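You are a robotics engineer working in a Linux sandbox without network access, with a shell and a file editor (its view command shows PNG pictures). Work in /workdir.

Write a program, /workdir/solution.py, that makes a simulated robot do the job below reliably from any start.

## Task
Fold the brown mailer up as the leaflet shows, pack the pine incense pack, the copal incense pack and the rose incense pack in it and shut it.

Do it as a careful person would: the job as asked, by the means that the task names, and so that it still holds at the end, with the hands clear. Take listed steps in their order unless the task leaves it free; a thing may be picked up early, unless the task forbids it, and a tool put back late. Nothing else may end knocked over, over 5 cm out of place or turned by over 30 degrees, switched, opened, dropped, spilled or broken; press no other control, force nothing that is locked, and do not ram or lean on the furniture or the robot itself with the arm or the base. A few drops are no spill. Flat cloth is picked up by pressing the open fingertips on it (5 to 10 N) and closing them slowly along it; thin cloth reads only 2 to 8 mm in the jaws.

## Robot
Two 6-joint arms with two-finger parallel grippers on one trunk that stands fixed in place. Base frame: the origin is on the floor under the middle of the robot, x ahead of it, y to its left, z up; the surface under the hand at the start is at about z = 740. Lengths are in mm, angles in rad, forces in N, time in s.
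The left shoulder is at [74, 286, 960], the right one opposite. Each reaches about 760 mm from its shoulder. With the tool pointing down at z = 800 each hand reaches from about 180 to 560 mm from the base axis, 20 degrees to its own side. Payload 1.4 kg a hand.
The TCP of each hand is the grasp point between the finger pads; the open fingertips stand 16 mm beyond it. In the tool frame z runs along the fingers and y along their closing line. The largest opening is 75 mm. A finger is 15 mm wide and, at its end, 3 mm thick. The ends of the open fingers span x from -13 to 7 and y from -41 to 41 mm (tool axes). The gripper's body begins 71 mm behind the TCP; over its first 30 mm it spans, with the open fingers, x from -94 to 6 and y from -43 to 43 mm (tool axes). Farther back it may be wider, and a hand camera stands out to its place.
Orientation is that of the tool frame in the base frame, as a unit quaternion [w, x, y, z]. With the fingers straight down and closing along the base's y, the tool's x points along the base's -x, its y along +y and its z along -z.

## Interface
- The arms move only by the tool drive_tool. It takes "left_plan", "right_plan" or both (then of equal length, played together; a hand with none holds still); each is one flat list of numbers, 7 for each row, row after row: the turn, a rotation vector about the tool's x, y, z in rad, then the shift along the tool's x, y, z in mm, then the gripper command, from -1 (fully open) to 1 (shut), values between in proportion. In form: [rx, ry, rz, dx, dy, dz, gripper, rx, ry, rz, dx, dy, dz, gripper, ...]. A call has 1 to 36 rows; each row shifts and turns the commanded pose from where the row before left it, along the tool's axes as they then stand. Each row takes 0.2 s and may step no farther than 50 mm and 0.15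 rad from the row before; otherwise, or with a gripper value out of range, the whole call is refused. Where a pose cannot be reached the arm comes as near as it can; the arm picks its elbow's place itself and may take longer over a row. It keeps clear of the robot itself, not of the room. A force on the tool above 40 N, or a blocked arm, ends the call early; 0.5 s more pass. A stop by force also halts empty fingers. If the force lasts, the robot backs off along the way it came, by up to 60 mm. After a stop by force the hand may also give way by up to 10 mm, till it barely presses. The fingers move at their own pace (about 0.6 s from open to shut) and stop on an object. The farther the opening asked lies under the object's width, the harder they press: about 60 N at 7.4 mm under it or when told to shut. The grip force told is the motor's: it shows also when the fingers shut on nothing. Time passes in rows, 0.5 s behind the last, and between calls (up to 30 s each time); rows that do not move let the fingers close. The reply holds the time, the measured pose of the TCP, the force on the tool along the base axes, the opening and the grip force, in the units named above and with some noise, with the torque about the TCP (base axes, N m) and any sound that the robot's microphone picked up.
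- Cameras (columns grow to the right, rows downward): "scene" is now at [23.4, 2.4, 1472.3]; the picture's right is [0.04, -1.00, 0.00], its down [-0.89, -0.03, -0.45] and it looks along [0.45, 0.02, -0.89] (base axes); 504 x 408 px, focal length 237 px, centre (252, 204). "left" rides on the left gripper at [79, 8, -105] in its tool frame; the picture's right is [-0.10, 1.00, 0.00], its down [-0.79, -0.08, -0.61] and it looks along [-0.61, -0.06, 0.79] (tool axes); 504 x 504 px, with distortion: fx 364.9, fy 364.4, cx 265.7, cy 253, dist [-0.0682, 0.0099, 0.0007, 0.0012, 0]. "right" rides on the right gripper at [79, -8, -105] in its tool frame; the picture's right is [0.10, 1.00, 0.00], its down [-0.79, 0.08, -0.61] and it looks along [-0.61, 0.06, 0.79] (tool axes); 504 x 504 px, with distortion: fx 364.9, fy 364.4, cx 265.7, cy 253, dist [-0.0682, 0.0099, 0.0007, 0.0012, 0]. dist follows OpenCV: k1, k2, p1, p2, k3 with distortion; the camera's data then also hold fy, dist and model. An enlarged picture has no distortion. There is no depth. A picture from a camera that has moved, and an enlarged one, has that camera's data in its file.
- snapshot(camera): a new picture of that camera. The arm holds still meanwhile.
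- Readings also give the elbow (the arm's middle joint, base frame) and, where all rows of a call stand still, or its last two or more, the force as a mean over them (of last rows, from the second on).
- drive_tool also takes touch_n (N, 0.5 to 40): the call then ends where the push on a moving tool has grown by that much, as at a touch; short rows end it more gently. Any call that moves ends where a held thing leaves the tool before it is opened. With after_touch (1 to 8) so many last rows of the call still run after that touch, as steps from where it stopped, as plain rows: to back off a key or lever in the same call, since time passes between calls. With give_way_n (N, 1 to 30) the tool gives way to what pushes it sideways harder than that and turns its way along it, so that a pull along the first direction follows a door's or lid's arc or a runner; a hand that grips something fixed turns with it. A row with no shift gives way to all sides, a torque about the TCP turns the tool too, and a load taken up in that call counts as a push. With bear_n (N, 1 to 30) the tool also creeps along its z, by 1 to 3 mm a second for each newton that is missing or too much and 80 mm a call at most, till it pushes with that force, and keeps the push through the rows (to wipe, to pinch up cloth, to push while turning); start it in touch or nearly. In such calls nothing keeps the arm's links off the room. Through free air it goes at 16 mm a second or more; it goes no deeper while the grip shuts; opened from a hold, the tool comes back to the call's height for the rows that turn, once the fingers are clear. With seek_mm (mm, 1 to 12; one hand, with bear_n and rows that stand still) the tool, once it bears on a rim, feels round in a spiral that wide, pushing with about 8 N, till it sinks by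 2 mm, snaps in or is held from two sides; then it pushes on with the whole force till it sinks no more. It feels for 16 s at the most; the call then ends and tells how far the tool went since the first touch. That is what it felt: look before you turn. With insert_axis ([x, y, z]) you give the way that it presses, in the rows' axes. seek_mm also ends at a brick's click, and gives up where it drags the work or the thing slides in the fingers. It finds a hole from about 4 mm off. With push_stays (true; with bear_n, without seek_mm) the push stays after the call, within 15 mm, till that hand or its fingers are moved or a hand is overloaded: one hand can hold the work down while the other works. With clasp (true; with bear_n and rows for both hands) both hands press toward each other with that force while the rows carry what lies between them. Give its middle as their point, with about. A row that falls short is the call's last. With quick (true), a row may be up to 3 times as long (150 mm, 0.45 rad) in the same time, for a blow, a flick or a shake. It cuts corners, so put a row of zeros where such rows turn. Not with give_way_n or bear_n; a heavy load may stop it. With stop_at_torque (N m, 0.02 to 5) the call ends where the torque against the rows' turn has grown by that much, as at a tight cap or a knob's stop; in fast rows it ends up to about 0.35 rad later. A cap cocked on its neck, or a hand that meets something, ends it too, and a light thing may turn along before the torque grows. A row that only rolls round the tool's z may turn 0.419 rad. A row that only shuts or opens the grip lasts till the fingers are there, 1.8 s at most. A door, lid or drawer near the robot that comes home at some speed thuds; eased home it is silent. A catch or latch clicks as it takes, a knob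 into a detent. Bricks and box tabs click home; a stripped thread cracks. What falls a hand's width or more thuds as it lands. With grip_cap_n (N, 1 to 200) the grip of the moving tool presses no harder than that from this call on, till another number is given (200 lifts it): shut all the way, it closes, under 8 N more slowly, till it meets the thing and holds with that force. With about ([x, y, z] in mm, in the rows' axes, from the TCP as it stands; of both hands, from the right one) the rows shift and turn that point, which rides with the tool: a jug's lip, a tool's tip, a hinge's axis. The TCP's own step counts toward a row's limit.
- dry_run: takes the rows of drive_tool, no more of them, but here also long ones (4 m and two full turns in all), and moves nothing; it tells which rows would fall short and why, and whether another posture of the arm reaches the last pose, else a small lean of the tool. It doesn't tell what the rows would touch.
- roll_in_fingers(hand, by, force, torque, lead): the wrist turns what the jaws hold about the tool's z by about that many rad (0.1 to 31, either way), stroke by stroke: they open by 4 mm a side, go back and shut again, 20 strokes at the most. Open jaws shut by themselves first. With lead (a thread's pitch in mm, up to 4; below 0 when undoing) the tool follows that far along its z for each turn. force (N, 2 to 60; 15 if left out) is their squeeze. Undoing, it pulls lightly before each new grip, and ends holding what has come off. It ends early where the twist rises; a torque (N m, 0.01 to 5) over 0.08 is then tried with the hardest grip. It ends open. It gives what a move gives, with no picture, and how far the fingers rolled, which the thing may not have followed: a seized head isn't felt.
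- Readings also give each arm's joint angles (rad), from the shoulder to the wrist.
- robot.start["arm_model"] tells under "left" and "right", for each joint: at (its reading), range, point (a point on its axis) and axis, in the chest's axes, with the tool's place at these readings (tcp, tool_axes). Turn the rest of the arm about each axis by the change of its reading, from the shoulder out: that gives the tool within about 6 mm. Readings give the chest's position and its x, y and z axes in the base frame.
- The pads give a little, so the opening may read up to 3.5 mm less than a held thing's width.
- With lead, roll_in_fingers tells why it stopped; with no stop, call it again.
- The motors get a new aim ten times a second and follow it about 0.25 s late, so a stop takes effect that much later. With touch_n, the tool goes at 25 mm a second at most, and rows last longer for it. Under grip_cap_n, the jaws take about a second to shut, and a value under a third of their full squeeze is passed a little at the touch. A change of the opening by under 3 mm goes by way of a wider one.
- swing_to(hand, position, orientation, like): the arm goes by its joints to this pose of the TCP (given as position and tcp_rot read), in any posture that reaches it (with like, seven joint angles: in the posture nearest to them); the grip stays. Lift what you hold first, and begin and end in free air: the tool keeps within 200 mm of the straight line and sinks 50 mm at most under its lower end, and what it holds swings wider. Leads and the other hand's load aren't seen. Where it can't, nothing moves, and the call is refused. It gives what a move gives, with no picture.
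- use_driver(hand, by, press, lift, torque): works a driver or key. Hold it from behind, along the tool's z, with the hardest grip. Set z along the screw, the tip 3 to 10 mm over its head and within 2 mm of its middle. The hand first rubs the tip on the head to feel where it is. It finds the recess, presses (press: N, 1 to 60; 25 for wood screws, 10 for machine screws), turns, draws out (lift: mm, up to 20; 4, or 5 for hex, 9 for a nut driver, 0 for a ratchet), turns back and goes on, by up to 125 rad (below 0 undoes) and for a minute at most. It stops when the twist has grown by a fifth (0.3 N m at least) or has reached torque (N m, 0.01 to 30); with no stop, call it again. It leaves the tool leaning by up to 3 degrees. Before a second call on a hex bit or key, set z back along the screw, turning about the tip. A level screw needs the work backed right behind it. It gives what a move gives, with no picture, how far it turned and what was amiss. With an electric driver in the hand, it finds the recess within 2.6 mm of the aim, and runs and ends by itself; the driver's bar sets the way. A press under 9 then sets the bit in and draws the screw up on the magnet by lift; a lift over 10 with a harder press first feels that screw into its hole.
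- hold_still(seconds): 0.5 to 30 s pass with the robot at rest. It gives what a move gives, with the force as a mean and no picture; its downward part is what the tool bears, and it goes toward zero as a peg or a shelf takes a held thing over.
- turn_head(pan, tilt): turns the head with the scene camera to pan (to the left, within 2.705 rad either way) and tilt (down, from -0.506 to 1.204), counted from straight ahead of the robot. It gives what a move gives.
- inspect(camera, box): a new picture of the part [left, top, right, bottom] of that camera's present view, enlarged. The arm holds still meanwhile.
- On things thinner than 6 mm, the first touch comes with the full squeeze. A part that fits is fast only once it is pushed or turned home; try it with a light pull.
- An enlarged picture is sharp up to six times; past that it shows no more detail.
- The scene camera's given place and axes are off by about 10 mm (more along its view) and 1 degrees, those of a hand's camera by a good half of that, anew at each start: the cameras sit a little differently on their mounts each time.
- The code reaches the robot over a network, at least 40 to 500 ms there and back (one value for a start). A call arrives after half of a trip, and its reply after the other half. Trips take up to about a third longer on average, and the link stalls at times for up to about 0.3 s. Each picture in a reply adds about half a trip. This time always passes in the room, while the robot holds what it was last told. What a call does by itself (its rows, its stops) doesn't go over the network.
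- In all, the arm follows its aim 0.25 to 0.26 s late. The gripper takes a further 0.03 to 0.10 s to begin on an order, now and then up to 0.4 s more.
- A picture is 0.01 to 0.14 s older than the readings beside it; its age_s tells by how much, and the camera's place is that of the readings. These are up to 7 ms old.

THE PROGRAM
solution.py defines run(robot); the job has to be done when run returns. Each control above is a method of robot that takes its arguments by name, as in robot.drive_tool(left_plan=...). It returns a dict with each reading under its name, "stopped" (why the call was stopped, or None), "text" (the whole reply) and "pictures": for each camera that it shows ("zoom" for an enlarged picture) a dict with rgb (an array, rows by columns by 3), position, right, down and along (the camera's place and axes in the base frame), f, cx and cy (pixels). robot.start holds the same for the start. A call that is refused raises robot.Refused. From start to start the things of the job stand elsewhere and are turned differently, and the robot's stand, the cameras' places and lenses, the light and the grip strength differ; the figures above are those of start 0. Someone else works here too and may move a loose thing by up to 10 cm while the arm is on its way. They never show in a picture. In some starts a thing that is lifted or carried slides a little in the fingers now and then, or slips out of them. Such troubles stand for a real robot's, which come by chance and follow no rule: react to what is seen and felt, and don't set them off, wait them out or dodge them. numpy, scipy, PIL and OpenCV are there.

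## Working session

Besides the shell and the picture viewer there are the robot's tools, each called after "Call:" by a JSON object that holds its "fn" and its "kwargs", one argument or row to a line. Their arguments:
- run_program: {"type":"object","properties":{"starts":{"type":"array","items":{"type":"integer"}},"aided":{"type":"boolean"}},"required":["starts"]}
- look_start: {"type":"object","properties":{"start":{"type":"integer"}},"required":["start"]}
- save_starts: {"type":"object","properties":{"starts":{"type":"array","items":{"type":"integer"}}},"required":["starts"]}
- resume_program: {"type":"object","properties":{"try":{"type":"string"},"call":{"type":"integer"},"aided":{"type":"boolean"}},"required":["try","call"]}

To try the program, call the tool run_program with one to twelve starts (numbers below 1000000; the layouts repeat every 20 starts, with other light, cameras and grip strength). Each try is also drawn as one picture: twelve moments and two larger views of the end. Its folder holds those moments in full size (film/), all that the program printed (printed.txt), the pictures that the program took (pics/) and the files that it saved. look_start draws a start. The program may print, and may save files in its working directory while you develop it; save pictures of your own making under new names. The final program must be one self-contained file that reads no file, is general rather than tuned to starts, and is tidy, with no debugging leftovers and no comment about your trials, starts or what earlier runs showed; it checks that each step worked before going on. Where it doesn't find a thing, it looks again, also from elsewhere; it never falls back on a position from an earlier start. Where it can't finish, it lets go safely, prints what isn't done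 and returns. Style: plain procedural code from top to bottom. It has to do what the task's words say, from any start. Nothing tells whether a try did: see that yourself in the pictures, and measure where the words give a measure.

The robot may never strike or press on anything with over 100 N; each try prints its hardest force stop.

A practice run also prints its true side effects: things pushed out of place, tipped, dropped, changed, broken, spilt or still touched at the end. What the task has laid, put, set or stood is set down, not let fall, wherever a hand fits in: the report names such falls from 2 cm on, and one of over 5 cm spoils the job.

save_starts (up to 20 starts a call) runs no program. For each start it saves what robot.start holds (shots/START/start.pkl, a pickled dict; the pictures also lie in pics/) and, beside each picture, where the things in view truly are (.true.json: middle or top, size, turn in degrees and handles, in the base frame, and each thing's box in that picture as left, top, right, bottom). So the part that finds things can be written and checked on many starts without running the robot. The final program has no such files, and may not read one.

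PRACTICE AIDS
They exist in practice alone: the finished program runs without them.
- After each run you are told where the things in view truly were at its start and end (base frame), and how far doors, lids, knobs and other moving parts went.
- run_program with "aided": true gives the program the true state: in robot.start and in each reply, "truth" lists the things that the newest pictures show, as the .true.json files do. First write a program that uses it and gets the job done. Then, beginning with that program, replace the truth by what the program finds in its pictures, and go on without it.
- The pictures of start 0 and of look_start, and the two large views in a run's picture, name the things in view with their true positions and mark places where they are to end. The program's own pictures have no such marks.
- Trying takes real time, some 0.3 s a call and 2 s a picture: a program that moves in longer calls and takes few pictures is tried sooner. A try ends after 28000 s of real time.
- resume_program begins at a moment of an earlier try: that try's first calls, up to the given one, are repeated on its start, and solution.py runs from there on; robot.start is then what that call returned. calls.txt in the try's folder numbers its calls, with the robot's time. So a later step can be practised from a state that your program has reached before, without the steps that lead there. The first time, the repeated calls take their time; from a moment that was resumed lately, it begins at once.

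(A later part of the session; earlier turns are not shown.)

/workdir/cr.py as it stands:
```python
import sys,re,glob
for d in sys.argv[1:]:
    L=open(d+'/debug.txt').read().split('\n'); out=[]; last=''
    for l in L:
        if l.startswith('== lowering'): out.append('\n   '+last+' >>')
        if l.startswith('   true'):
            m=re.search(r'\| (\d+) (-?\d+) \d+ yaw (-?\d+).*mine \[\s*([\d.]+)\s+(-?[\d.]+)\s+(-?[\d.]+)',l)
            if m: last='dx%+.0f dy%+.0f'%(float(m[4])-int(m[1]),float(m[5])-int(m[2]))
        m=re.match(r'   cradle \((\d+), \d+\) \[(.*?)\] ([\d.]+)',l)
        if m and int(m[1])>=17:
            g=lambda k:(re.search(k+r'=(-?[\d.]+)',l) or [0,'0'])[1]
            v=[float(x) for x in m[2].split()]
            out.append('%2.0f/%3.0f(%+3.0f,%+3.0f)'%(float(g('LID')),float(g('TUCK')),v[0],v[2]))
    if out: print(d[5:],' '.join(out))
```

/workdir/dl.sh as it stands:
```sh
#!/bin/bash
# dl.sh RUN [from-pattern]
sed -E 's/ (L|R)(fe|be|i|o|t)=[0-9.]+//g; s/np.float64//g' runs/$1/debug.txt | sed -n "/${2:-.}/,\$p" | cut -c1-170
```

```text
truly, parts that move: brown mailer left front ear turns from 90 (shut) to 0 (open) degrees: -0 at the start, -0 to 111.9 on the way, 89.4 at the end; brown mailer left outer wall turns from 90 (shut) to 0 (open) degrees: -0 at the start, -0.1 to 90.1 on the way, 89.6 at the end; brown mailer left wall top turns from 90 (shut) to 0 (open) degrees: -0 at the start, -2.1 to 90.5 on the way, 88.3 at the end; brown mailer front wall turns from 90 (shut) to 0 (open) degrees: -0 at the start, -0 to 109.7 on the way, 84.4 at the end; brown mailer left back ear turns from 90 (shut) to 0 (open) degrees: 0 at the start, 0 to 116.3 on the way, 89.4 at the end; brown mailer left inner wall turns from 90 (shut) to 0 (open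) degrees: -0 at the start, -0 to 146.6 on the way, 91.1 at the end; brown mailer right inner wall turns from 90 (shut) to 0 (open) degrees: -0 at the start, -0 to 146.7 on the way, 93.2 at the end; brown mailer right wall top turns from 90 (shut) to 0 (open) degrees: -0 at the start, -3 to 91 on the way, 86.2 at the end
The mailer is folded, packed and shut.

start 205: the program ran to its end; ended at 1019 s after 509 calls; force stops 1, the hardest at 40 N; side effects: none; picture: runs/080_start205/film.png
truly, at the start (base frame, mm): brown mailer middle [337.0, 71.0, 741.0], turned -64.0 degrees; pine incense pack middle [410.0, 349.0, 748.0], turned -62.0 degrees; brown mailer inside top [340.0, 72.0, 743.0], turned -64.0 degrees; copal incense pack middle [548.0, -174.0, 748.0], turned -74.0 degrees; rose incense pack middle [443.0, -265.0, 748.0], turned -85.0 degrees; brown mailer right front ear middle [320.0, -82.0, 741.0], turned to -0.0 degrees (shut 90.0, open 0.0); brown mailer left outer wall middle [272.0, 205.0, 741.0], turned to -0.0 degrees (shut 90.0, open 0.0); brown mailer left back ear middle [353.0, 224.0, 741.0], turned to 0.0 degrees (shut 90.0, open 0.0); brown mailer left front ear middle [207.0, 153.0, 741.0], turned to -0.0 degrees (shut 90.0, open 0.0); brown mailer left wall top middle [255.0, 240.0, 741.0], turned to -0.0 degrees (shut 90.0, open 0.0); brown mailer right wall top middle [418.0, -98.0, 741.0], turned to -0.0 degrees (shut 90.0, open 0.0); brown mailer right outer wall middle [401.0, -63.0, 741.0], turned to -0.0 degrees (shut 90.0, open 0.0); brown mailer back wall middle [412.0, 107.0, 741.0], turned to -0.0 degrees (shut 90.0, open 0.0); brown mailer right inner wall middle [435.0, -133.0, 741.0], turned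 to -0.0 degrees (shut 90.0, open 0.0); brown mailer front wall middle [262.0, 35.0, 741.0], turned to -0.0 degrees (shut 90.0, open 0.0); brown mailer left inner wall middle [239.0, 274.0, 741.0], turned to -0.0 degrees (shut 90.0, open 0.0)
truly, at the end (base frame, mm): brown mailer middle [387.0, -2.0, 741.0], turned -93.0 degrees; pine incense pack middle [393.0, -11.0, 751.0], turned 177.0 degrees; brown mailer inside top [391.0, -2.0, 743.0], turned -93.0 degrees; mould wall middle [346.0, -455.0, 763.0], turned -90.0 degrees; mould wall middle [315.0, -455.0, 763.0], turned -90.0 degrees; mould wall middle [377.0, -455.0, 763.0], turned -90.0 degrees; mould wall middle [408.0, -455.0, 763.0], turned -90.0 degrees; rammer middle [446.0, -455.0, 771.0], turned -90.0 degrees; parts rack middle [420.0, -455.0, 749.0], turned -90.0 degrees; rammer middle [486.0, -455.0, 771.0], turned -90.0 degrees; brown mailer right wall top middle [381.0, -112.0, 813.0], turned to 86.2 degrees (shut 90.0, open 0.0); brown mailer left wall top middle [394.0, 108.0, 813.0], turned to 87.9 degrees (shut 90.0, open 0.0); rammer middle [526.0, -455.0, 771.0], turned -90.0 degrees; brown mailer right outer wall middle [380.0, -115.0, 777.0], turned to 89.6 degrees (shut 90.0, open 0.0); brown mailer right front ear middle [351.0, -110.0, 777.0], turned to 89.4 degrees (shut 90.0, open 0.0); brown mailer left outer wall middle [394.0, 111.0, 777.0], turned to 89.6 degrees (shut 90.0, open 0.0)
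truly, parts that move: brown mailer right front ear turns from 90 (shut) to 0 (open) degrees: -0 at the start, -0 to 114.3 on the way, 89.4 at the end; brown mailer left outer wall turns from 90 (shut) to 0 (open) degrees: -0 at the start, -0.1 to 90.2 on the way, 89.6 at the end; brown mailer left back ear turns from 90 (shut) to 0 (open) degrees: 0 at the start, 0 to 119.8 on the way, 89.4 at the end; brown mailer left front ear turns from 90 (shut) to 0 (open) degrees: -0 at the start, -0 to 115.4 on the way, 89.4 at the end; brown mailer left wall top turns from 90 (shut) to 0 (open) degrees: -0 at the start, -2.7 to 88.7 on the way, 87.9 at the end; brown mailer right wall top turns from 90 (shut) to 0 (open) degrees: -0 at the start, -2 to 90 on the way, 86.2 at the end; brown mailer right outer wall turns from 90 (shut) to 0 (open) degrees: -0 at the start, -0.2 to 90.4 on the way, 89.6 at the end; brown mailer back wall turns from 90 (shut) to 0 (open) degrees: -0 at the start, -0.4 to 105.6 on the way, 91.1 at the end
The mailer is folded, packed and shut.

start 208: the program ran to its end; ended at 978 s after 489 calls; force stops 0; side effects: none; picture: runs/080_start208/film.png
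truly, at the start (base frame, mm): brown mailer middle [307.0, 23.0, 741.0], turned -80.0 degrees; pine incense pack middle [469.0, 274.0, 748.0], turned -106.0 degrees; brown mailer inside top [311.0, 24.0, 743.0], turned -80.0 degrees; copal incense pack middle [509.0, -172.0, 748.0], turned -78.0 degrees; rose incense pack middle [535.0, -289.0, 748.0], turned 65.0 degrees; brown mailer right outer wall middle [333.0, -124.0, 741.0], turned to -0.0 degrees (shut 90.0, open 0.0); brown mailer right wall top middle [340.0, -162.0, 741.0], turned to -0.0 degrees (shut 90.0, open 0.0); brown mailer right front ear middle [250.0, -120.0, 741.0], turned to -0.0 degrees (shut 90.0, open 0.0); brown mailer right inner wall middle [347.0, -199.0, 741.0], turned to -0.0 degrees (shut 90.0, open 0.0); brown mailer right back ear middle [410.0, -91.0, 741.0], turned to 0.0 degrees (shut 90.0, open 0.0); brown mailer front wall middle [225.0, 8.0, 741.0], turned to -0.0 degrees (shut 90.0, open 0.0); brown mailer left front ear middle [203.0, 137.0, 741.0], turned to -0.0 degrees (shut 90.0, open 0.0); brown mailer left outer wall middle [280.0, 170.0, 741.0], turned to -0.0 degrees (shut 90.0, open 0.0); brown mailer back wall middle [388.0, 38.0, 741.0], turned to -0.0 degrees (shut 90.0, open 0.0); brown mailer right lid wing middle [490.0, -74.0, 741.0], turned to 0.0 degrees (shut 90.0, open 0.0); brown mailer left wall top middle [273.0, 208.0, 741.0], turned to -0.0 degrees (shut 90.0, open 0.0)
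truly, at the end (base frame, mm): brown mailer middle [389.0, 9.0, 741.0], turned -91.0 degrees; pine incense pack middle [396.0, 7.0, 751.0], turned 178.0 degrees; mould wall middle [315.0, -455.0, 763.0], turned -90.0 degrees; mould wall middle [346.0, -455.0, 763.0], turned -90.0 degrees; mould wall middle [377.0, -455.0, 763.0], turned -90.0 degrees; mould wall middle [408.0, -455.0, 763.0], turned -90.0 degrees; rammer middle [446.0, -455.0, 771.0], turned -90.0 degrees; parts rack middle [420.0, -455.0, 749.0], turned -90.0 degrees; rammer middle [486.0, -455.0, 771.0], turned -90.0 degrees; brown mailer left wall top middle [391.0, 119.0, 813.0], turned to 89.9 degrees (shut 90.0, open 0.0); brown mailer right wall top middle [386.0, -101.0, 813.0], turned to 86.1 degrees (shut 90.0, open 0.0); rammer middle [526.0, -455.0, 771.0], turned -90.0 degrees; brown mailer left front ear middle [361.0, 120.0, 777.0], turned to 89.4 degrees (shut 90.0, open 0.0); brown mailer left outer wall middle [391.0, 122.0, 777.0], turned to 89.6 degrees (shut 90.0, open 0.0); brown mailer right front ear middle [357.0, -101.0, 777.0], turned to 89.4 degrees (shut 90.0, open 0.0); brown mailer right outer wall middle [386.0, -105.0, 777.0], turned to 89.6 degrees (shut 90.0, open 0.0)
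truly, parts that move: brown mailer right outer wall turns from 90 (shut) to 0 (open) degrees: -0 at the start, -0.2 to 90.5 on the way, 89.6 at the end; brown mailer right wall top turns from 90 (shut) to 0 (open) degrees: -0 at the start, -3.5 to 90.2 on the way, 86.1 at the end; brown mailer right front ear turns from 90 (shut) to 0 (open) degrees: -0 at the start, -0 to 110.8 on the way, 89.4 at the end; brown mailer right inner wall turns from 90 (shut) to 0 (open) degrees: -0 at the start, -0 to 146.6 on the way, 93.3 at the end; brown mailer right back ear turns from 90 (shut) to 0 (open) degrees: 0 at the start, 0 to 111.2 on the way, 89.4 at the end; brown mailer front wall turns from 90 (shut) to 0 (open) degrees: -0 at the start, -0 to 110.3 on the way, 85.2 at the end; brown mailer left front ear turns from 90 (shut) to 0 (open) degrees: -0 at the start, -0 to 113.6 on the way, 89.4 at the end; brown mailer left outer wall turns from 90 (shut) to 0 (open) degrees: -0 at the start, -0.1 to 90.1 on the way, 89.6 at the end
The mailer is folded, packed and shut.

start 209: the program ran to its end; ended at 920 s after 535 calls; force stops 3, the hardest at 40 N; side effects: none; picture: runs/080_start209/film.png
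truly, at the start (base frame, mm): brown mailer middle [303.0, -95.0, 741.0], turned -90.0 degrees; pine incense pack middle [250.0, 259.0, 748.0], turned -83.0 degrees; brown mailer inside top [307.0, -95.0, 743.0], turned -90.0 degrees; copal incense pack middle [486.0, -298.0, 748.0], turned -96.0 degrees; rose incense pack middle [450.0, -368.0, 748.0], turned -91.0 degrees; brown mailer right inner wall middle [301.0, -320.0, 741.0], turned to -0.0 degrees (shut 90.0, open 0.0); brown mailer right wall top middle [301.0, -283.0, 741.0], turned to -0.0 degrees (shut 90.0, open 0.0); brown mailer left outer wall middle [304.0, 54.0, 741.0], turned to -0.0 degrees (shut 90.0, open 0.0); brown mailer left front ear middle [222.0, 37.0, 741.0], turned to -0.0 degrees (shut 90.0, open 0.0); brown mailer right outer wall middle [302.0, -244.0, 741.0], turned to -0.0 degrees (shut 90.0, open 0.0); brown mailer left wall top middle [304.0, 93.0, 741.0], turned to -0.0 degrees (shut 90.0, open 0.0); brown mailer left inner wall middle [304.0, 131.0, 741.0], turned to -0.0 degrees (shut 90.0, open 0.0); brown mailer right front ear middle [220.0, -225.0, 741.0], turned to -0.0 degrees (shut 90.0, open 0.0); brown mailer left back ear middle [385.0, 35.0, 741.0], turned to 0.0 degrees (shut 90.0, open 0.0); brown mailer right back ear middle [383.0, -226.0, 741.0], turned to 0.0 degrees (shut 90.0, open 0.0); brown mailer front wall middle [220.0, -94.0, 741.0], turned to -0.0 degrees (shut 90.0, open 0.0)
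truly, at the end (base frame, mm): brown mailer middle [382.0, -2.0, 741.0], turned -95.0 degrees; pine incense pack middle [389.0, -6.0, 751.0], turned 176.0 degrees; mould wall middle [327.0, -555.0, 763.0], turned -90.0 degrees; mould wall middle [296.0, -555.0, 763.0], turned -90.0 degrees; mould wall middle [358.0, -555.0, 763.0], turned -90.0 degrees; brown mailer right wall top middle [373.0, -112.0, 813.0], turned to 86.9 degrees (shut 90.0, open 0.0); brown mailer left wall top middle [391.0, 108.0, 813.0], turned to 88.9 degrees (shut 90.0, open 0.0); mould wall middle [265.0, -555.0, 763.0], turned -90.0 degrees; rammer middle [396.0, -555.0, 771.0], turned -90.0 degrees; brown mailer left front ear middle [360.0, 111.0, 778.0], turned to 89.3 degrees (shut 90.0, open 0.0); parts rack middle [370.0, -555.0, 749.0], turned -90.0 degrees; brown mailer right outer wall middle [373.0, -115.0, 777.0], turned to 89.6 degrees (shut 90.0, open 0.0); brown mailer right front ear middle [342.0, -109.0, 778.0], turned to 89.3 degrees (shut 90.0, open 0.0); brown mailer left outer wall middle [392.0, 111.0, 777.0], turned to 89.6 degrees (shut 90.0, open 0.0); brown mailer right inner wall middle [373.0, -108.0, 778.0], turned to 92.5 degrees (shut 90.0, open 0.0); blue t-shirt middle [439.0, 540.0, 742.0], its own corners (two of the hem, then the upper outer ends) [[179.0, 722.0, 742.0], [179.0, 358.0, 743.0], [566.0, 265.0, 743.0], [566.0, 815.0, 743.0]], the middle of its top edge [663.0, 540.0, 742.0], 100% lying open
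truly, parts that move: brown mailer right inner wall turns from 90 (shut) to 0 (open) degrees: -0 at the start, -0.1 to 148.5 on the way, 92.5 at the end; brown mailer right wall top turns from 90 (shut) to 0 (open) degrees: -0 at the start, -2.6 to 88 on the way, 86.9 at the end; brown mailer left outer wall turns from 90 (shut) to 0 (open) degrees: -0 at the start, -0.2 to 90.1 on the way, 89.6 at the end; brown mailer left front ear turns from 90 (shut) to 0 (open) degrees: -0 at the start, -0.3 to 114.9 on the way, 89.3 at the end; brown mailer right outer wall turns from 90 (shut) to 0 (open) degrees: -0 at the start, -0.2 to 90.2 on the way, 89.6 at the end; brown mailer left wall top turns from 90 (shut) to 0 (open) degrees: -0 at the start, -1.9 to 89.9 on the way, 88.9 at the end; brown mailer left inner wall turns from 90 (shut) to 0 (open) degrees: -0 at the start, -0 to 149.1 on the way, 90.5 at the end; brown mailer right front ear turns from 90 (shut) to 0 (open) degrees: -0 at the start, -0 to 111.3 on the way, 89.3 at the end
The mailer is folded, packed and shut.

start 210: the program ran to its end; ended at 952 s after 509 calls; force stops 1, the hardest at 40 N; side effects: none; picture: runs/080_start210/film.png
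truly, at the start (base frame, mm): brown mailer middle [315.0, -61.0, 741.0], turned -88.0 degrees; pine incense pack middle [275.0, 279.0, 748.0], turned -88.0 degrees; brown mailer inside top [319.0, -61.0, 743.0], turned -88.0 degrees; copal incense pack middle [514.0, -308.0, 748.0], turned -92.0 degrees; rose incense pack middle [418.0, -365.0, 748.0], turned -91.0 degrees; brown mailer left outer wall middle [309.0, 87.0, 741.0], turned to -0.0 degrees (shut 90.0, open 0.0); brown mailer left wall top middle [308.0, 126.0, 741.0], turned to -0.0 degrees (shut 90.0, open 0.0); brown mailer left back ear middle [391.0, 72.0, 741.0], turned to 0.0 degrees (shut 90.0, open 0.0); brown mailer left inner wall middle [307.0, 164.0, 741.0], turned to -0.0 degrees (shut 90.0, open 0.0); brown mailer left front ear middle [229.0, 66.0, 741.0], turned to -0.0 degrees (shut 90.0, open 0.0); brown mailer left lid wing middle [473.0, 72.0, 741.0], turned to 0.0 degrees (shut 90.0, open 0.0); brown mailer right wall top middle [321.0, -249.0, 741.0], turned to -0.0 degrees (shut 90.0, open 0.0); brown mailer back wall middle [398.0, -59.0, 741.0], turned to -0.0 degrees (shut 90.0, open 0.0); brown mailer right outer wall middle [320.0, -210.0, 741.0], turned to -0.0 degrees (shut 90.0, open 0.0); brown mailer right inner wall middle [323.0, -287.0, 741.0], turned to -0.0 degrees (shut 90.0, open 0.0); brown mailer front wall middle [232.0, -64.0, 741.0], turned to -0.0 degrees (shut 90.0, open 0.0)
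truly, at the end (base frame, mm): brown mailer middle [372.0, -2.0, 741.0], turned -97.0 degrees; pine incense pack middle [381.0, -2.0, 751.0], turned 174.0 degrees; brown mailer right wall top middle [359.0, -111.0, 813.0], turned to 88.0 degrees (shut 90.0, open 0.0); mould wall middle [327.0, -555.0, 763.0], turned -90.0 degrees; mould wall middle [358.0, -555.0, 763.0], turned -90.0 degrees; mould wall middle [296.0, -555.0, 763.0], turned -90.0 degrees; brown mailer left wall top middle [386.0, 108.0, 813.0], turned to 87.9 degrees (shut 90.0, open 0.0); rammer middle [396.0, -555.0, 771.0], turned -90.0 degrees; mould wall middle [265.0, -555.0, 763.0], turned -90.0 degrees; brown mailer right outer wall middle [359.0, -114.0, 777.0], turned to 89.6 degrees (shut 90.0, open 0.0); parts rack middle [370.0, -555.0, 749.0], turned -90.0 degrees; brown mailer left front ear middle [356.0, 111.0, 777.0], turned to 89.4 degrees (shut 90.0, open 0.0); brown mailer right front ear middle [329.0, -107.0, 777.0], turned to 89.4 degrees (shut 90.0, open 0.0); brown mailer right inner wall middle [359.0, -107.0, 778.0], turned to 91.4 degrees (shut 90.0, open 0.0); brown mailer left outer wall middle [386.0, 111.0, 777.0], turned to 89.6 degrees (shut 90.0, open 0.0); rammer middle [436.0, -555.0, 771.0], turned -90.0 degrees
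truly, parts that move: brown mailer left outer wall turns from 90 (shut) to 0 (open) degrees: -0 at the start, -0.3 to 90.3 on the way, 89.6 at the end; brown mailer left wall top turns from 90 (shut) to 0 (open) degrees: -0 at the start, -3.5 to 90 on the way, 87.9 at the end; brown mailer left back ear turns from 90 (shut) to 0 (open) degrees: 0 at the start, -0.8 to 115.9 on the way, 89.4 at the end; brown mailer left inner wall turns from 90 (shut) to 0 (open) degrees: -0 at the start, -0 to 146.4 on the way, 91.5 at the end; brown mailer left front ear turns from 90 (shut) to 0 (open) degrees: -0 at the start, -0 to 112.9 on the way, 89.4 at the end; brown mailer left lid wing turns from 90 (shut) to 0 (open) degrees: 0 at the start, 0 to 172 on the way, 93.3 at the end; brown mailer right wall top turns from 90 (shut) to 0 (open) degrees: -0 at the start, -2.5 to 90.5 on the way, 88 at the end; brown mailer back wall turns from 90 (shut) to 0 (open) degrees: -0 at the start, -0.6 to 105.5 on the way, 91 at the end
The mailer is folded, packed and shut.

start 213: the program ran to its end; ended at 946 s after 508 calls; force stops 0; side effects: none; picture: runs/080_start213/film.png
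truly, at the start (base frame, mm): brown mailer middle [332.0, -113.0, 741.0], turned -110.0 degrees; pine incense pack middle [321.0, 211.0, 748.0], turned -79.0 degrees; brown mailer inside top [336.0, -114.0, 743.0], turned -110.0 degrees; copal incense pack middle [483.0, -364.0, 748.0], turned -94.0 degrees; rose incense pack middle [507.0, -431.0, 748.0], turned 93.0 degrees; brown mailer left front ear middle [302.0, 38.0, 741.0], turned to -0.0 degrees (shut 90.0, open 0.0); brown mailer front wall middle [255.0, -84.0, 741.0], turned to -0.0 degrees (shut 90.0, open 0.0); brown mailer left outer wall middle [384.0, 27.0, 741.0], turned to -0.0 degrees (shut 90.0, open 0.0); brown mailer left wall top middle [398.0, 63.0, 741.0], turned to -0.0 degrees (shut 90.0, open 0.0); brown mailer left inner wall middle [411.0, 99.0, 741.0], turned to -0.0 degrees (shut 90.0, open 0.0); brown mailer left back ear middle [454.0, -19.0, 741.0], turned to 0.0 degrees (shut 90.0, open 0.0); mould wall middle [315.0, -605.0, 763.0], turned -90.0 degrees; brown mailer back wall middle [410.0, -142.0, 741.0], turned to -0.0 degrees (shut 90.0, open 0.0); mould wall middle [346.0, -605.0, 763.0], turned -90.0 degrees; brown mailer right front ear middle [210.0, -207.0, 741.0], turned to -0.0 degrees (shut 90.0, open 0.0); mould wall middle [377.0, -605.0, 763.0], turned -90.0 degrees
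truly, at the end (base frame, mm): brown mailer middle [379.0, -2.0, 741.0], turned -96.0 degrees; pine incense pack middle [386.0, -10.0, 751.0], turned 175.0 degrees; brown mailer right wall top middle [368.0, -112.0, 813.0], turned to 86.4 degrees (shut 90.0, open 0.0); brown mailer left wall top middle [390.0, 107.0, 813.0], turned to 87.8 degrees (shut 90.0, open 0.0); blue t-shirt middle [489.0, 490.0, 742.0], its own corners (two of the hem, then the upper outer ends) [[229.0, 672.0, 742.0], [229.0, 308.0, 743.0], [616.0, 215.0, 743.0], [616.0, 765.0, 743.0]], the middle of its top edge [713.0, 490.0, 742.0], 100% lying open; brown mailer right outer wall middle [367.0, -115.0, 777.0], turned to 89.6 degrees (shut 90.0, open 0.0); brown mailer right front ear middle [338.0, -109.0, 777.0], turned to 89.4 degrees (shut 90.0, open 0.0); brown mailer left front ear middle [360.0, 110.0, 777.0], turned to 89.4 degrees (shut 90.0, open 0.0); brown mailer right inner wall middle [368.0, -108.0, 778.0], turned to 93.0 degrees (shut 90.0, open 0.0); brown mailer right lid wing middle [371.0, -103.0, 785.0], turned to 92.4 degrees (shut 90.0, open 0.0); brown mailer left outer wall middle [391.0, 111.0, 777.0], turned to 89.6 degrees (shut 90.0, open 0.0); brown mailer left inner wall middle [390.0, 104.0, 778.0], turned to 91.7 degrees (shut 90.0, open 0.0); brown mailer left lid wing middle [392.0, 98.0, 785.0], turned to 92.4 degrees (shut 90.0, open 0.0); mould wall middle [315.0, -605.0, 763.0], turned -90.0 degrees; mould wall middle [346.0, -605.0, 763.0], turned -90.0 degrees; mould wall middle [377.0, -605.0, 763.0], turned -90.0 degrees
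truly, parts that move: brown mailer left front ear turns from 90 (shut) to 0 (open) degrees: -0 at the start, -0.2 to 118.7 on the way, 89.4 at the end; brown mailer front wall turns from 90 (shut) to 0 (open) degrees: -0 at the start, -0 to 109.7 on the way, 84.4 at the end; brown mailer left outer wall turns from 90 (shut) to 0 (open) degrees: -0 at the start, -0.2 to 90.1 on the way, 89.6 at the end; brown mailer left wall top turns from 90 (shut) to 0 (open) degrees: -0 at the start, -2.2 to 89.7 on the way, 87.8 at the end; brown mailer left inner wall turns from 90 (shut) to 0 (open) degrees: -0 at the start, -0.1 to 145.6 on the way, 91.7 at the end; brown mailer left back ear turns from 90 (shut) to 0 (open) degrees: 0 at the start, -0.6 to 115.7 on the way, 89.4 at the end; brown mailer back wall turns from 90 (shut) to 0 (open) degrees: -0 at the start, -0.4 to 106.5 on the way, 91.1 at the end; brown mailer right front ear turns from 90 (shut) to 0 (open) degrees: -0 at the start, -0 to 111.4 on the way, 89.4 at the end
The mailer is folded, packed and shut.

start 215: the program ran to its end; ended at 965 s after 491 calls; force stops 1, the hardest at 40 N; side effects: none; picture: runs/080_start215/film.png
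truly, at the start (base frame, mm): brown mailer middle [265.0, -24.0, 741.0], turned -95.0 degrees; pine incense pack middle [282.0, 323.0, 748.0], turned -89.0 degrees; brown mailer inside top [269.0, -24.0, 743.0], turned -95.0 degrees; copal incense pack middle [509.0, -244.0, 748.0], turned -74.0 degrees; rose incense pack middle [450.0, -318.0, 748.0], turned -91.0 degrees; brown mailer left outer wall middle [278.0, 125.0, 741.0], turned to -0.0 degrees (shut 90.0, open 0.0); brown mailer left back ear middle [357.0, 100.0, 741.0], turned to 0.0 degrees (shut 90.0, open 0.0); brown mailer left wall top middle [281.0, 164.0, 741.0], turned to -0.0 degrees (shut 90.0, open 0.0); brown mailer left inner wall middle [284.0, 201.0, 741.0], turned to -0.0 degrees (shut 90.0, open 0.0); brown mailer left front ear middle [195.0, 114.0, 741.0], turned to -0.0 degrees (shut 90.0, open 0.0); brown mailer left lid wing middle [438.0, 90.0, 741.0], turned to 0.0 degrees (shut 90.0, open 0.0); brown mailer back wall middle [348.0, -30.0, 741.0], turned to -0.0 degrees (shut 90.0, open 0.0); brown mailer right inner wall middle [246.0, -249.0, 741.0], turned to -0.0 degrees (shut 90.0, open 0.0); brown mailer right wall top middle [250.0, -211.0, 741.0], turned to -0.0 degrees (shut 90.0, open 0.0); brown mailer right back ear middle [335.0, -161.0, 741.0], turned to 0.0 degrees (shut 90.0, open 0.0); brown mailer front wall middle [183.0, -17.0, 741.0], turned to -0.0 degrees (shut 90.0, open 0.0)
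truly, at the end (base frame, mm): brown mailer middle [380.0, 4.0, 741.0], turned -95.0 degrees; pine incense pack middle [391.0, -4.0, 751.0], turned 175.0 degrees; mould wall middle [327.0, -505.0, 763.0], turned -90.0 degrees; mould wall middle [296.0, -505.0, 763.0], turned -90.0 degrees; mould wall middle [358.0, -505.0, 763.0], turned -90.0 degrees; mould wall middle [265.0, -505.0, 763.0], turned -90.0 degrees; rammer middle [396.0, -505.0, 771.0], turned -90.0 degrees; parts rack middle [370.0, -505.0, 749.0], turned -90.0 degrees; rammer middle [436.0, -505.0, 771.0], turned -90.0 degrees; brown mailer right wall top middle [369.0, -105.0, 813.0], turned to 86.4 degrees (shut 90.0, open 0.0); brown mailer left wall top middle [390.0, 114.0, 813.0], turned to 85.9 degrees (shut 90.0, open 0.0); rammer middle [476.0, -505.0, 771.0], turned -90.0 degrees; brown mailer left front ear middle [360.0, 117.0, 777.0], turned to 89.4 degrees (shut 90.0, open 0.0); brown mailer right outer wall middle [369.0, -109.0, 777.0], turned to 89.6 degrees (shut 90.0, open 0.0); brown mailer left outer wall middle [391.0, 117.0, 777.0], turned to 89.6 degrees (shut 90.0, open 0.0); brown mailer right front ear middle [339.0, -102.0, 777.0], turned to 89.4 degrees (shut 90.0, open 0.0)
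truly, parts that move: brown mailer left outer wall turns from 90 (shut) to 0 (open) degrees: -0 at the start, -0.1 to 90.1 on the way, 89.6 at the end; brown mailer left back ear turns from 90 (shut) to 0 (open) degrees: 0 at the start, 0 to 118.5 on the way, 89.4 at the end; brown mailer left wall top turns from 90 (shut) to 0 (open) degrees: -0 at the start, -3.1 to 90.8 on the way, 85.9 at the end; brown mailer left inner wall turns from 90 (shut) to 0 (open) degrees: -0 at the start, -0 to 148.5 on the way, 93.5 at the end; brown mailer left front ear turns from 90 (shut) to 0 (open) degrees: -0 at the start, -0 to 111.5 on the way, 89.4 at the end; brown mailer left lid wing turns from 90 (shut) to 0 (open) degrees: 0 at the start, 0 to 172 on the way, 93.2 at the end; brown mailer back wall turns from 90 (shut) to 0 (open) degrees: -0 at the start, -0.4 to 106.2 on the way, 91 at the end; brown mailer right inner wall turns from 90 (shut) to 0 (open) degrees: -0 at the start, -0 to 149.4 on the way, 93 at the end
The mailer is folded, packed and shut.

start 216: the program ran to its end; ended at 1003 s after 494 calls; force stops 0; side effects: none; picture: runs/080_start216/film.png
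truly, at the start (base frame, mm): brown mailer middle [318.0, -62.0, 741.0], turned -79.0 degrees; pine incense pack middle [409.0, 241.0, 748.0], turned -53.0 degrees; brown mailer inside top [322.0, -62.0, 743.0], turned -79.0 degrees; copal incense pack middle [547.0, -207.0, 748.0], turned -81.0 degrees; rose incense pack middle [613.0, -298.0, 748.0], turned 102.0 degrees; mould wall middle [315.0, -455.0, 763.0], turned -90.0 degrees; brown mailer left outer wall middle [289.0, 84.0, 741.0], turned to -0.0 degrees (shut 90.0, open 0.0); brown mailer left front ear middle [213.0, 50.0, 741.0], turned to -0.0 degrees (shut 90.0, open 0.0); brown mailer left wall top middle [281.0, 122.0, 741.0], turned to -0.0 degrees (shut 90.0, open 0.0); mould wall middle [346.0, -455.0, 763.0], turned -90.0 degrees; brown mailer left inner wall middle [274.0, 159.0, 741.0], turned to -0.0 degrees (shut 90.0, open 0.0); mould wall middle [377.0, -455.0, 763.0], turned -90.0 degrees; brown mailer left back ear middle [372.0, 82.0, 741.0], turned to 0.0 degrees (shut 90.0, open 0.0); mould wall middle [408.0, -455.0, 763.0], turned -90.0 degrees; brown mailer front wall middle [237.0, -79.0, 741.0], turned to -0.0 degrees (shut 90.0, open 0.0); brown mailer back wall middle [400.0, -46.0, 741.0], turned to -0.0 degrees (shut 90.0, open 0.0)
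truly, at the end (base frame, mm): brown mailer middle [365.0, -5.0, 741.0], turned -95.0 degrees; pine incense pack middle [373.0, -4.0, 751.0], turned 176.0 degrees; rose incense pack middle [368.0, 9.0, 783.0], turned 172.0 degrees; mould wall middle [315.0, -455.0, 763.0], turned -90.0 degrees; mould wall middle [346.0, -455.0, 763.0], turned -90.0 degrees; mould wall middle [377.0, -455.0, 763.0], turned -90.0 degrees; mould wall middle [408.0, -455.0, 763.0], turned -90.0 degrees; parts rack middle [420.0, -455.0, 749.0], turned -90.0 degrees; rammer middle [446.0, -455.0, 771.0], turned -90.0 degrees; rammer middle [486.0, -455.0, 771.0], turned -90.0 degrees; brown mailer right wall top middle [355.0, -115.0, 813.0], turned to 86.2 degrees (shut 90.0, open 0.0); brown mailer left wall top middle [375.0, 105.0, 813.0], turned to 89.5 degrees (shut 90.0, open 0.0); brown mailer right outer wall middle [355.0, -118.0, 777.0], turned to 89.6 degrees (shut 90.0, open 0.0); brown mailer left front ear middle [346.0, 108.0, 777.0], turned to 89.4 degrees (shut 90.0, open 0.0); brown mailer right front ear middle [325.0, -112.0, 777.0], turned to 89.4 degrees (shut 90.0, open 0.0); brown mailer left outer wall middle [376.0, 108.0, 777.0], turned to 89.6 degrees (shut 90.0, open 0.0)
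truly, parts that move: brown mailer left outer wall turns from 90 (shut) to 0 (open) degrees: -0 at the start, -0.4 to 90.1 on the way, 89.6 at the end; brown mailer left front ear turns from 90 (shut) to 0 (open) degrees: -0 at the start, -0.6 to 112.3 on the way, 89.4 at the end; brown mailer left wall top turns from 90 (shut) to 0 (open) degrees: -0 at the start, -3.5 to 91.3 on the way, 89.5 at the end; brown mailer left inner wall turns from 90 (shut) to 0 (open) degrees: -0 at the start, -0 to 146.1 on the way, 89.9 at the end; brown mailer left back ear turns from 90 (shut) to 0 (open) degrees: 0 at the start, -0.9 to 119 on the way, 89.4 at the end; brown mailer front wall turns from 90 (shut) to 0 (open) degrees: -0 at the start, -0 to 109.7 on the way, 84.8 at the end; brown mailer back wall turns from 90 (shut) to 0 (open) degrees: -0 at the start, -0.7 to 108.1 on the way, 91.1 at the end; brown mailer right inner wall turns from 90 (shut) to 0 (open) degrees: -0 at the start, -0.1 to 143.6 on the way, 93.2 at the end
The mailer is folded, packed and shut.

start 217: the program ran to its end; ended at 963 s after 544 calls; force stops 2, the hardest at 40 N; side effects: none; picture: runs/080_start217/film.png
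truly, at the start (base frame, mm): brown mailer middle [315.0, -191.0, 741.0], turned -76.0 degrees; pine incense pack middle [414.0, 185.0, 748.0], turned -110.0 degrees; brown mailer inside top [318.0, -190.0, 743.0], turned -76.0 degrees; copal incense pack middle [526.0, -356.0, 748.0], turned -90.0 degrees; rose incense pack middle [563.0, -463.0, 748.0], turned 71.0 degrees; brown mailer left wall top middle [269.0, -9.0, 741.0], turned to -0.0 degrees (shut 90.0, open 0.0); brown mailer left outer wall middle [278.0, -46.0, 741.0], turned to -0.0 degrees (shut 90.0, open 0.0); brown mailer left inner wall middle [260.0, 28.0, 741.0], turned to -0.0 degrees (shut 90.0, open 0.0); brown mailer left back ear middle [362.0, -44.0, 741.0], turned to 0.0 degrees (shut 90.0, open 0.0); brown mailer left front ear middle [204.0, -84.0, 741.0], turned to -0.0 degrees (shut 90.0, open 0.0); brown mailer right front ear middle [267.0, -337.0, 741.0], turned to -0.0 degrees (shut 90.0, open 0.0); brown mailer front wall middle [234.0, -211.0, 741.0], turned to -0.0 degrees (shut 90.0, open 0.0); brown mailer left lid wing middle [442.0, -27.0, 741.0], turned to 0.0 degrees (shut 90.0, open 0.0); brown mailer right outer wall middle [351.0, -335.0, 741.0], turned to -0.0 degrees (shut 90.0, open 0.0); brown mailer right wall top middle [360.0, -373.0, 741.0], turned to -0.0 degrees (shut 90.0, open 0.0); brown mailer back wall middle [395.0, -171.0, 741.0], turned to -0.0 degrees (shut 90.0, open 0.0)
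truly, at the end (base frame, mm): brown mailer middle [397.0, -5.0, 741.0], turned -93.0 degrees; pine incense pack middle [406.0, -11.0, 751.0], turned 172.0 degrees; brown mailer inside top [401.0, -5.0, 743.0], turned -93.0 degrees; brown mailer right wall top middle [391.0, -115.0, 813.0], turned to 87.6 degrees (shut 90.0, open 0.0); brown mailer left wall top middle [403.0, 105.0, 813.0], turned to 88.1 degrees (shut 90.0, open 0.0); blue t-shirt middle [489.0, 490.0, 742.0], its own corners (two of the hem, then the upper outer ends) [[229.0, 672.0, 742.0], [229.0, 308.0, 743.0], [616.0, 215.0, 743.0], [616.0, 765.0, 743.0]], the middle of its top edge [713.0, 490.0, 742.0], 100% lying open; brown mailer left front ear middle [373.0, 106.0, 777.0], turned to 89.4 degrees (shut 90.0, open 0.0); brown mailer right outer wall middle [390.0, -119.0, 777.0], turned to 89.6 degrees (shut 90.0, open 0.0); brown mailer right front ear middle [361.0, -113.0, 777.0], turned to 89.4 degrees (shut 90.0, open 0.0); brown mailer left outer wall middle [403.0, 108.0, 777.0], turned to 89.6 degrees (shut 90.0, open 0.0); brown mailer right inner wall middle [391.0, -111.0, 778.0], turned to 91.9 degrees (shut 90.0, open 0.0); brown mailer left inner wall middle [403.0, 101.0, 778.0], turned to 91.3 degrees (shut 90.0, open 0.0); brown mailer left lid wing middle [406.0, 97.0, 785.0], turned to 89.3 degrees (shut 90.0, open 0.0); brown mailer right lid wing middle [394.0, -106.0, 785.0], turned to 92.3 degrees (shut 90.0, open 0.0); mould wall middle [346.0, -605.0, 763.0], turned -90.0 degrees; mould wall middle [315.0, -605.0, 763.0], turned -90.0 degrees
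truly, parts that move: brown mailer left wall top turns from 90 (shut) to 0 (open) degrees: -0 at the start, -2.9 to 90 on the way, 88.1 at the end; brown mailer left outer wall turns from 90 (shut) to 0 (open) degrees: -0 at the start, -0.2 to 90.3 on the way, 89.6 at the end; brown mailer left inner wall turns from 90 (shut) to 0 (open) degrees: -0 at the start, -0.5 to 145.5 on the way, 91.3 at the end; brown mailer left back ear turns from 90 (shut) to 0 (open) degrees: 0 at the start, 0 to 120.2 on the way, 89.4 at the end; brown mailer left front ear turns from 90 (shut) to 0 (open) degrees: -0 at the start, -0.4 to 116 on the way, 89.4 at the end; brown mailer right front ear turns from 90 (shut) to 0 (open) degrees: -0 at the start, -0 to 120.3 on the way, 89.4 at the end; brown mailer front wall turns from 90 (shut) to 0 (open) degrees: -0 at the start, -0 to 111.4 on the way, 84.4 at the end; brown mailer left lid wing turns from 90 (shut) to 0 (open) degrees: 0 at the start, 0 to 172 on the way, 89.3 at the end
The mailer is folded, packed and shut.

start 219: the program ran to its end; ended at 1050 s after 562 calls; force stops 2, the hardest at 40 N; side effects: none; picture: runs/080_start219/film.png
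truly, at the start (base frame, mm): brown mailer middle [312.0, -91.0, 741.0], turned -89.0 degrees; pine incense pack middle [390.0, 238.0, 748.0], turned -112.0 degrees; brown mailer inside top [316.0, -91.0, 743.0], turned -89.0 degrees; copal incense pack middle [543.0, -291.0, 748.0], turned -92.0 degrees; rose incense pack middle [519.0, -360.0, 748.0], turned -81.0 degrees; mould wall middle [315.0, -555.0, 763.0], turned -90.0 degrees; mould wall middle [346.0, -555.0, 763.0], turned -90.0 degrees; brown mailer left outer wall middle [310.0, 58.0, 741.0], turned to -0.0 degrees (shut 90.0, open 0.0); brown mailer left front ear middle [229.0, 38.0, 741.0], turned to -0.0 degrees (shut 90.0, open 0.0); brown mailer left wall top middle [309.0, 97.0, 741.0], turned to -0.0 degrees (shut 90.0, open 0.0); mould wall middle [377.0, -555.0, 763.0], turned -90.0 degrees; brown mailer left inner wall middle [308.0, 135.0, 741.0], turned to -0.0 degrees (shut 90.0, open 0.0); brown mailer left back ear middle [391.0, 41.0, 741.0], turned to 0.0 degrees (shut 90.0, open 0.0); mould wall middle [408.0, -555.0, 763.0], turned -90.0 degrees; brown mailer front wall middle [229.0, -92.0, 741.0], turned to -0.0 degrees (shut 90.0, open 0.0); parts rack middle [420.0, -555.0, 749.0], turned -90.0 degrees
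truly, at the end (base frame, mm): brown mailer middle [384.0, 4.0, 741.0], turned -92.0 degrees; pine incense pack middle [389.0, 5.0, 751.0], turned 179.0 degrees; mould wall middle [346.0, -555.0, 763.0], turned -90.0 degrees; brown mailer right wall top middle [379.0, -106.0, 813.0], turned to 86.4 degrees (shut 90.0, open 0.0); mould wall middle [315.0, -555.0, 763.0], turned -90.0 degrees; mould wall middle [377.0, -555.0, 763.0], turned -90.0 degrees; brown mailer left wall top middle [388.0, 114.0, 813.0], turned to 87.3 degrees (shut 90.0, open 0.0); mould wall middle [408.0, -555.0, 763.0], turned -90.0 degrees; brown mailer left front ear middle [357.0, 115.0, 778.0], turned to 89.3 degrees (shut 90.0, open 0.0); brown mailer right outer wall middle [379.0, -109.0, 777.0], turned to 89.6 degrees (shut 90.0, open 0.0); brown mailer right front ear middle [348.0, -105.0, 778.0], turned to 89.3 degrees (shut 90.0, open 0.0); brown mailer left outer wall middle [389.0, 118.0, 777.0], turned to 89.6 degrees (shut 90.0, open 0.0); brown mailer right inner wall middle [379.0, -102.0, 778.0], turned to 93.1 degrees (shut 90.0, open 0.0); rammer middle [446.0, -555.0, 771.0], turned -90.0 degrees; brown mailer right lid wing middle [382.0, -97.0, 785.0], turned to 92.2 degrees (shut 90.0, open 0.0); brown mailer left inner wall middle [388.0, 110.0, 778.0], turned to 92.1 degrees (shut 90.0, open 0.0)
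truly, parts that move: brown mailer left outer wall turns from 90 (shut) to 0 (open) degrees: -0 at the start, -0.2 to 90.3 on the way, 89.6 at the end; brown mailer left front ear turns from 90 (shut) to 0 (open) degrees: -0 at the start, -0.4 to 118 on the way, 89.3 at the end; brown mailer left wall top turns from 90 (shut) to 0 (open) degrees: -0 at the start, -2.1 to 89.7 on the way, 87.3 at the end; brown mailer left inner wall turns from 90 (shut) to 0 (open) degrees: -0 at the start, -0.1 to 150.5 on the way, 92.1 at the end; brown mailer left back ear turns from 90 (shut) to 0 (open) degrees: 0 at the start, -0.5 to 120.3 on the way, 89.4 at the end; brown mailer front wall turns from 90 (shut) to 0 (open) degrees: -0 at the start, -0 to 107.9 on the way, 82.4 at the end; brown mailer right inner wall turns from 90 (shut) to 0 (open) degrees: -0 at the start, -0 to 147.5 on the way, 93.1 at the end; brown mailer right wall top turns from 90 (shut) to 0 (open) degrees: -0 at the start, -3.5 to 89.4 on the way, 86.4 at the end
The mailer is folded, packed and shut.
```

```bash
cd /workdir; ./dl.sh 080_start202 "== tops" | cut -c1-210 | tail -70; python3 cr.py runs/080_start* | cut -c1-220; grep -a -c astray runs/080_start*/debug.txt
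```

```text
== tops 817s call 413
   top [ -13.  -109.9   68.3] B=88.7 F=82.1 Ltop=80.0 Rtop=88.0 | 386 -7 741 yaw -93 tilt 0
   top [-10.2 111.4  70.6] B=88.6 F=82.1 Ltop=89.0 Rtop=87.0 | 386 -7 741 yaw -93 tilt 0
   locate [0.2 0.  0. ] {'back': 89, 'lid': 0} missed 0.000
   true | 386 -7 741 yaw -93 tilt 0 | mine [380.2  -4.4  -3. ]
== folding the right wing 841s call 423
      live F=81.5 Rw=124.3 | 386 -7 741 yaw -93 tilt 0
   wing [-2.3  0.9  3.4] 7.9 F=81.6 LID=3.1 Rw=172.0 | 386 -7 742 yaw -93 tilt 0
   wing back [-1.3 -1.9  3. ] 46.4 F=81.7 Rw=106.0 | 386 -8 741 yaw -93 tilt 0
      live B=88.3 F=81.7 Rw=94.3 | 386 -8 741 yaw -93 tilt 0
   locate [ 0.1 -1.5 -0.4] {'right wing': 97, 'back': 89, 'lid': 0} missed 0.000
   true Rw=94.3 | 386 -8 741 yaw -93 tilt 0 | mine [380.3  -5.9  -3.4]
== folding the left wing 878s call 441
      live F=81.8 Lw=125.9 LID=1.0 | 385 -8 741 yaw -94 tilt 0
   wing [-2.4 -4.   2.9] 7.8 F=81.9 Lw=172.0 LID=3.7 | 385 -8 742 yaw -94 tilt 0
   wing back [-0.1  3.8  2.8] 46.4 F=81.9 Lw=110.6 | 385 -7 741 yaw -94 tilt 0
      live B=87.5 F=81.9 Lw=92.7 Rw=94.3 | 385 -7 741 yaw -94 tilt 0
   locate [-1.2  1.2  0. ] {'left wing': 92, 'back': 89, 'lid': 0} missed 0.000
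   true Lw=92.7 Rw=94.3 | 385 -7 741 yaw -94 tilt 0 | mine [379.1  -4.7  -3.4]
== folding the tuck flap 914s call 459
   tuck [ 7.7 -0.7  2. ] 2.2 B=81.6 F=81.6 Lw=92.7 LID=4.1 Rw=94.2 TUCK=17.6 | 385 -7 741 yaw -94 tilt 0
   tuck [ 3.8 -0.8 -0.9] 2.2 B=81.2 F=81.6 Lw=92.7 LID=3.0 TUCK=62.4 | 385 -7 741 yaw -94 tilt 0
   tuck [ 4.3 -1.  -4.3] 2.4 F=81.4 Lw=92.6 LID=6.3 Rw=94.2 TUCK=101.3 | 387 -8 741 yaw -95 tilt 0
   upright [ 3.5 -0.1  0.1] 2.2 F=82.5 Lw=92.7 LID=9.5 Rw=94.2 TUCK=47.4 | 385 -8 742 yaw -94 tilt 1
      live B=90.2 F=81.9 Lw=92.7 LID=1.2 Rw=94.2 | 385 -8 741 yaw -94 tilt 0
   locate [ 0.5 -0.4 -0.1] {'tuck': 46, 'back': 91, 'lid': 0} missed 0.000
   true Lw=92.7 Rw=94.2 | 385 -8 741 yaw -94 tilt 0 | mine [379.6  -5.1  -3.5]
== lowering the lid 959s call 481
   cradle (8, 66) [ 6.  -0.5  5.6] 66.1 B=90.2 Lw=92.7 LID=7.2 Rw=94.2 TUCK=62.2 | 385 -8 742 yaw -94 tilt 0
   cradle (14, 82) [ 5.9 -0.7  9.9] 66.1 B=90.3 Lw=92.7 LID=11.6 Rw=94.2 TUCK=75.8 | 385 -8 742 yaw -94 tilt 1
   cradle (17, 98) [ 3.3 -1.2  6.4] 66.1 B=91.1 F=81.8 Lw=92.7 LID=14.8 Rw=94.2 TUCK=94.0 | 385 -8 741 yaw -94 tilt 0
   cradle (20, 111) [ 1.7 -2.1  2.1] 49.4 B=91.1 F=81.8 Lw=92.7 LID=17.3 Rw=94.2 TUCK=110.9 | 385 -8 741 yaw -94 tilt 0
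   cradle (25, 116) [ 0.6 -1.2  0.1] 49.6 B=91.1 F=81.8 Lw=92.7 LID=21.7 Rw=94.2 TUCK=117.6 | 385 -8 741 yaw -94 tilt 0
   cradle (31, 116) [ 0.6 -1.3 -0.1] 49.8 B=91.1 F=81.8 Lw=92.7 LID=27.9 Rw=94.2 TUCK=118.3 | 385 -8 741 yaw -94 tilt 0
   cradle (37, 116) [ 0.8 -1.5 -0.6] 49.9 B=91.1 F=81.7 Lw=92.7 LID=33.5 Rw=94.2 TUCK=118.6 | 385 -8 741 yaw -94 tilt 0
   cradle (43, 116) [ 5.1 -0.4  2.4] 57.7 B=91.1 F=81.7 Lw=92.6 LID=26.1 Rw=94.2 TUCK=121.5 | 380 -6 741 yaw -94 tilt 0
   cradle (49, 116) [ 5.3 -0.   4.1] 57.6 B=91.1 F=81.7 Lw=92.6 LID=30.2 Rw=94.2 TUCK=121.3 | 380 -6 741 yaw -94 tilt 0
   cradle (55, 115) [4.6 0.2 5.6] 57.6 B=91.1 F=81.7 Lw=92.6 LID=33.9 Rw=94.2 TUCK=121.2 | 380 -6 741 yaw -94 tilt 0
   cradle (61, 113) [5.2 0.2 8.6] 57.6 B=91.1 F=81.6 Lw=92.6 LID=35.4 Rw=94.2 TUCK=121.1 | 380 -6 741 yaw -94 tilt 0
   lid 64 [-13.2   3.4 -11.2] B=90.9 F=81.6 Lw=92.6 LID=18.1 Rw=94.1 TUCK=132.5 | 329 0 741 yaw -94 tilt 0
   lid 68 [ -8.7   2.6 -11.6] B=88.8 F=81.6 Lw=92.6 LID=5.5 Rw=94.1 TUCK=103.3 | 322 0 741 yaw -94 tilt 0
   lid 74 [ 1.3  3.2 -7.3] B=84.8 F=81.5 Lw=92.6 LID=5.1 Rw=94.1 TUCK=90.2 | 322 0 743 yaw -94 tilt 2
   lid 84 [7.9 4.1 0.3] B=84.7 F=81.5 Lw=92.6 LID=8.1 Rw=94.1 TUCK=90.5 | 322 0 745 yaw -94 tilt 5
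   lid 90 [25.7  5.3 -3.7] B=84.6 F=81.5 Lw=92.6 LID=28.2 Rw=94.1 TUCK=91.0 | 326 0 759 yaw -94 tilt 21
      live B=83.6 F=81.5 Lw=92.5 LID=10.8 Rw=94.1 TUCK=75.2 | 314 -1 741 yaw -94 tilt 0
   locate [-29.4 -49.   -2.2] {'lid': 100, 'tuck': 9, 'back': 88} missed 0.129
   locate [-73.8 -47.    0.4] {'lid': -1, 'tuck': 75, 'back': 90} missed 0.000
   true Rw=93.8 | 311 -55 741 yaw -93 tilt 0 | mine [305.8 -52.1  -3.1]
   locate [-31.5 -47.8  -1.2] {'lid': 108, 'tuck': 6, 'back': 82} missed 0.129
   locate [-74.  -47.1   0.4] {'lid': -1, 'tuck': 75, 'back': 90} missed 0.000
FAILED the tuck flap didn't go in behind the front wall ([('lowering the lid', 959.1)], ['shut_lid:2128'])
080_start200 
   dx-4 dy-5 >> 14/ 97( +3, +5) 16/112( +3, +3) 21/120( +2, -1) 27/121( +1, -1) 32/120( +1, -0) 42/118( -2, -1) 48/117( -2, -1) 50/117( -2, +1) 58/112( -3, +1)
080_start202 
   dx-5 dy+3 >> 15/ 94( +3, +6) 17/111( +2, +2) 22/118( +1, +0) 28/118( +1, -0) 34/119( +1, -1) 26/122( +5, +2) 30/121( +5, +4) 34/121( +5, +6) 35/121( +5, +9)
080_start203 
   dx+9 dy+0 >> 14/ 93( +6, +9) 16/109( +2, +6) 20/122( +2, -1) 26/122( +2, -2) 31/122( +2, -0) 36/120( +0, +1) 45/120( -1, +1) 52/117( -3, -0) 59/113( -4, -0)
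080_start205 
   dx-8 dy+2 >> 16/ 94( +5, +6) 18/112( +3, +2) 22/121( +2, -3) 27/121( +3, -1) 32/120( +2, +0) 38/120( +1, +1) 53/110( -8, -3) 54/110( -5, +2) 60/108( -3, +0)
080_start208 
   dx-0 dy-3 >> 16/ 96( +6, +6) 17/115( +3, -1) 20/121( +2, -0) 25/121( +3, +1) 31/121( +1, +0) 37/120( +1, +1) 46/118( -2, -0) 54/113( -4, -2) 59/110( -3, -0)
080_start209 
   dx-1 dy+2 >> 15/ 95( +4, +5) 20/108( +0, +3) 29/113( -3, -4) 33/113( -2, -1) 37/113( -1, -0) 42/114( +0, +1) 46/118( +2, +1) 50/117( +2, +2) 54/115( +1, +3)
080_start210 
   dx-5 dy+1 >> 17/ 93( +4, +6) 20/108( -1, +1) 22/117( +1, +0) 28/120( +2, -1) 33/119( +1, -1) 37/120( +0, -0) 43/124( +3, +2) 56/115( -7, -2) 60/109( -6, -2)
080_start213 
   dx-2 dy-2 >> 15/ 94( +6, +7) 22/107( +0, +2) 26/117( -2, -4) 29/118( +1, -1) 33/118( +1, -0) 38/120( +1, +0) 42/121( -0, +3) 47/119( -1, +4) 55/116( -2, +2)
080_start215 
   dx+1 dy-4 >> 16/ 93( +5, +6) 20/109( +1, +2) 24/116( +0, -1) 30/117( +0, -1) 35/118( +0, -1) 40/118( +0, +1) 47/119( +0, -0) 51/115( -2, +2) 56/111( -3, +2)
080_start216 
   dx+7 dy+1 >> 16/ 94( +6, +8) 20/111( +3, +4) 24/119( +0, -2) 29/120( +2, -2) 34/120( +2, -0) 39/119( +1, +1) 46/116( -4, +3) 50/114( -3, +4) 53/115( -2, +6)
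080_start217 
   dx-10 dy+2 >> 14/ 95( +4, +7) 15/109( +4, +8) 21/122( +4, -2) 27/122( +3, -2) 33/122( +2, -1) 40/119( +0, -1) 52/111( -6, -2) 56/108( -6, -1) 62/104( -5, -1)
080_start219 
   dx-6 dy-3 >> 14/ 94( +5, +7) 16/112( +3, +3) 20/121( +3, -0) 27/121( +2, -1) 32/120( +1, -0) 37/120( +0, +1) 49/117( -3, -2) 53/114( -3, -0) 58/111( -3, +0)
runs/080_start200/debug.txt:2
runs/080_start202/debug.txt:0
runs/080_start203/debug.txt:0
runs/080_start205/debug.txt:0
runs/080_start208/debug.txt:0
runs/080_start209/debug.txt:0
runs/080_start210/debug.txt:0
runs/080_start213/debug.txt:1
runs/080_start215/debug.txt:0
runs/080_start216/debug.txt:1
runs/080_start217/debug.txt:1
runs/080_start219/debug.txt:0
```

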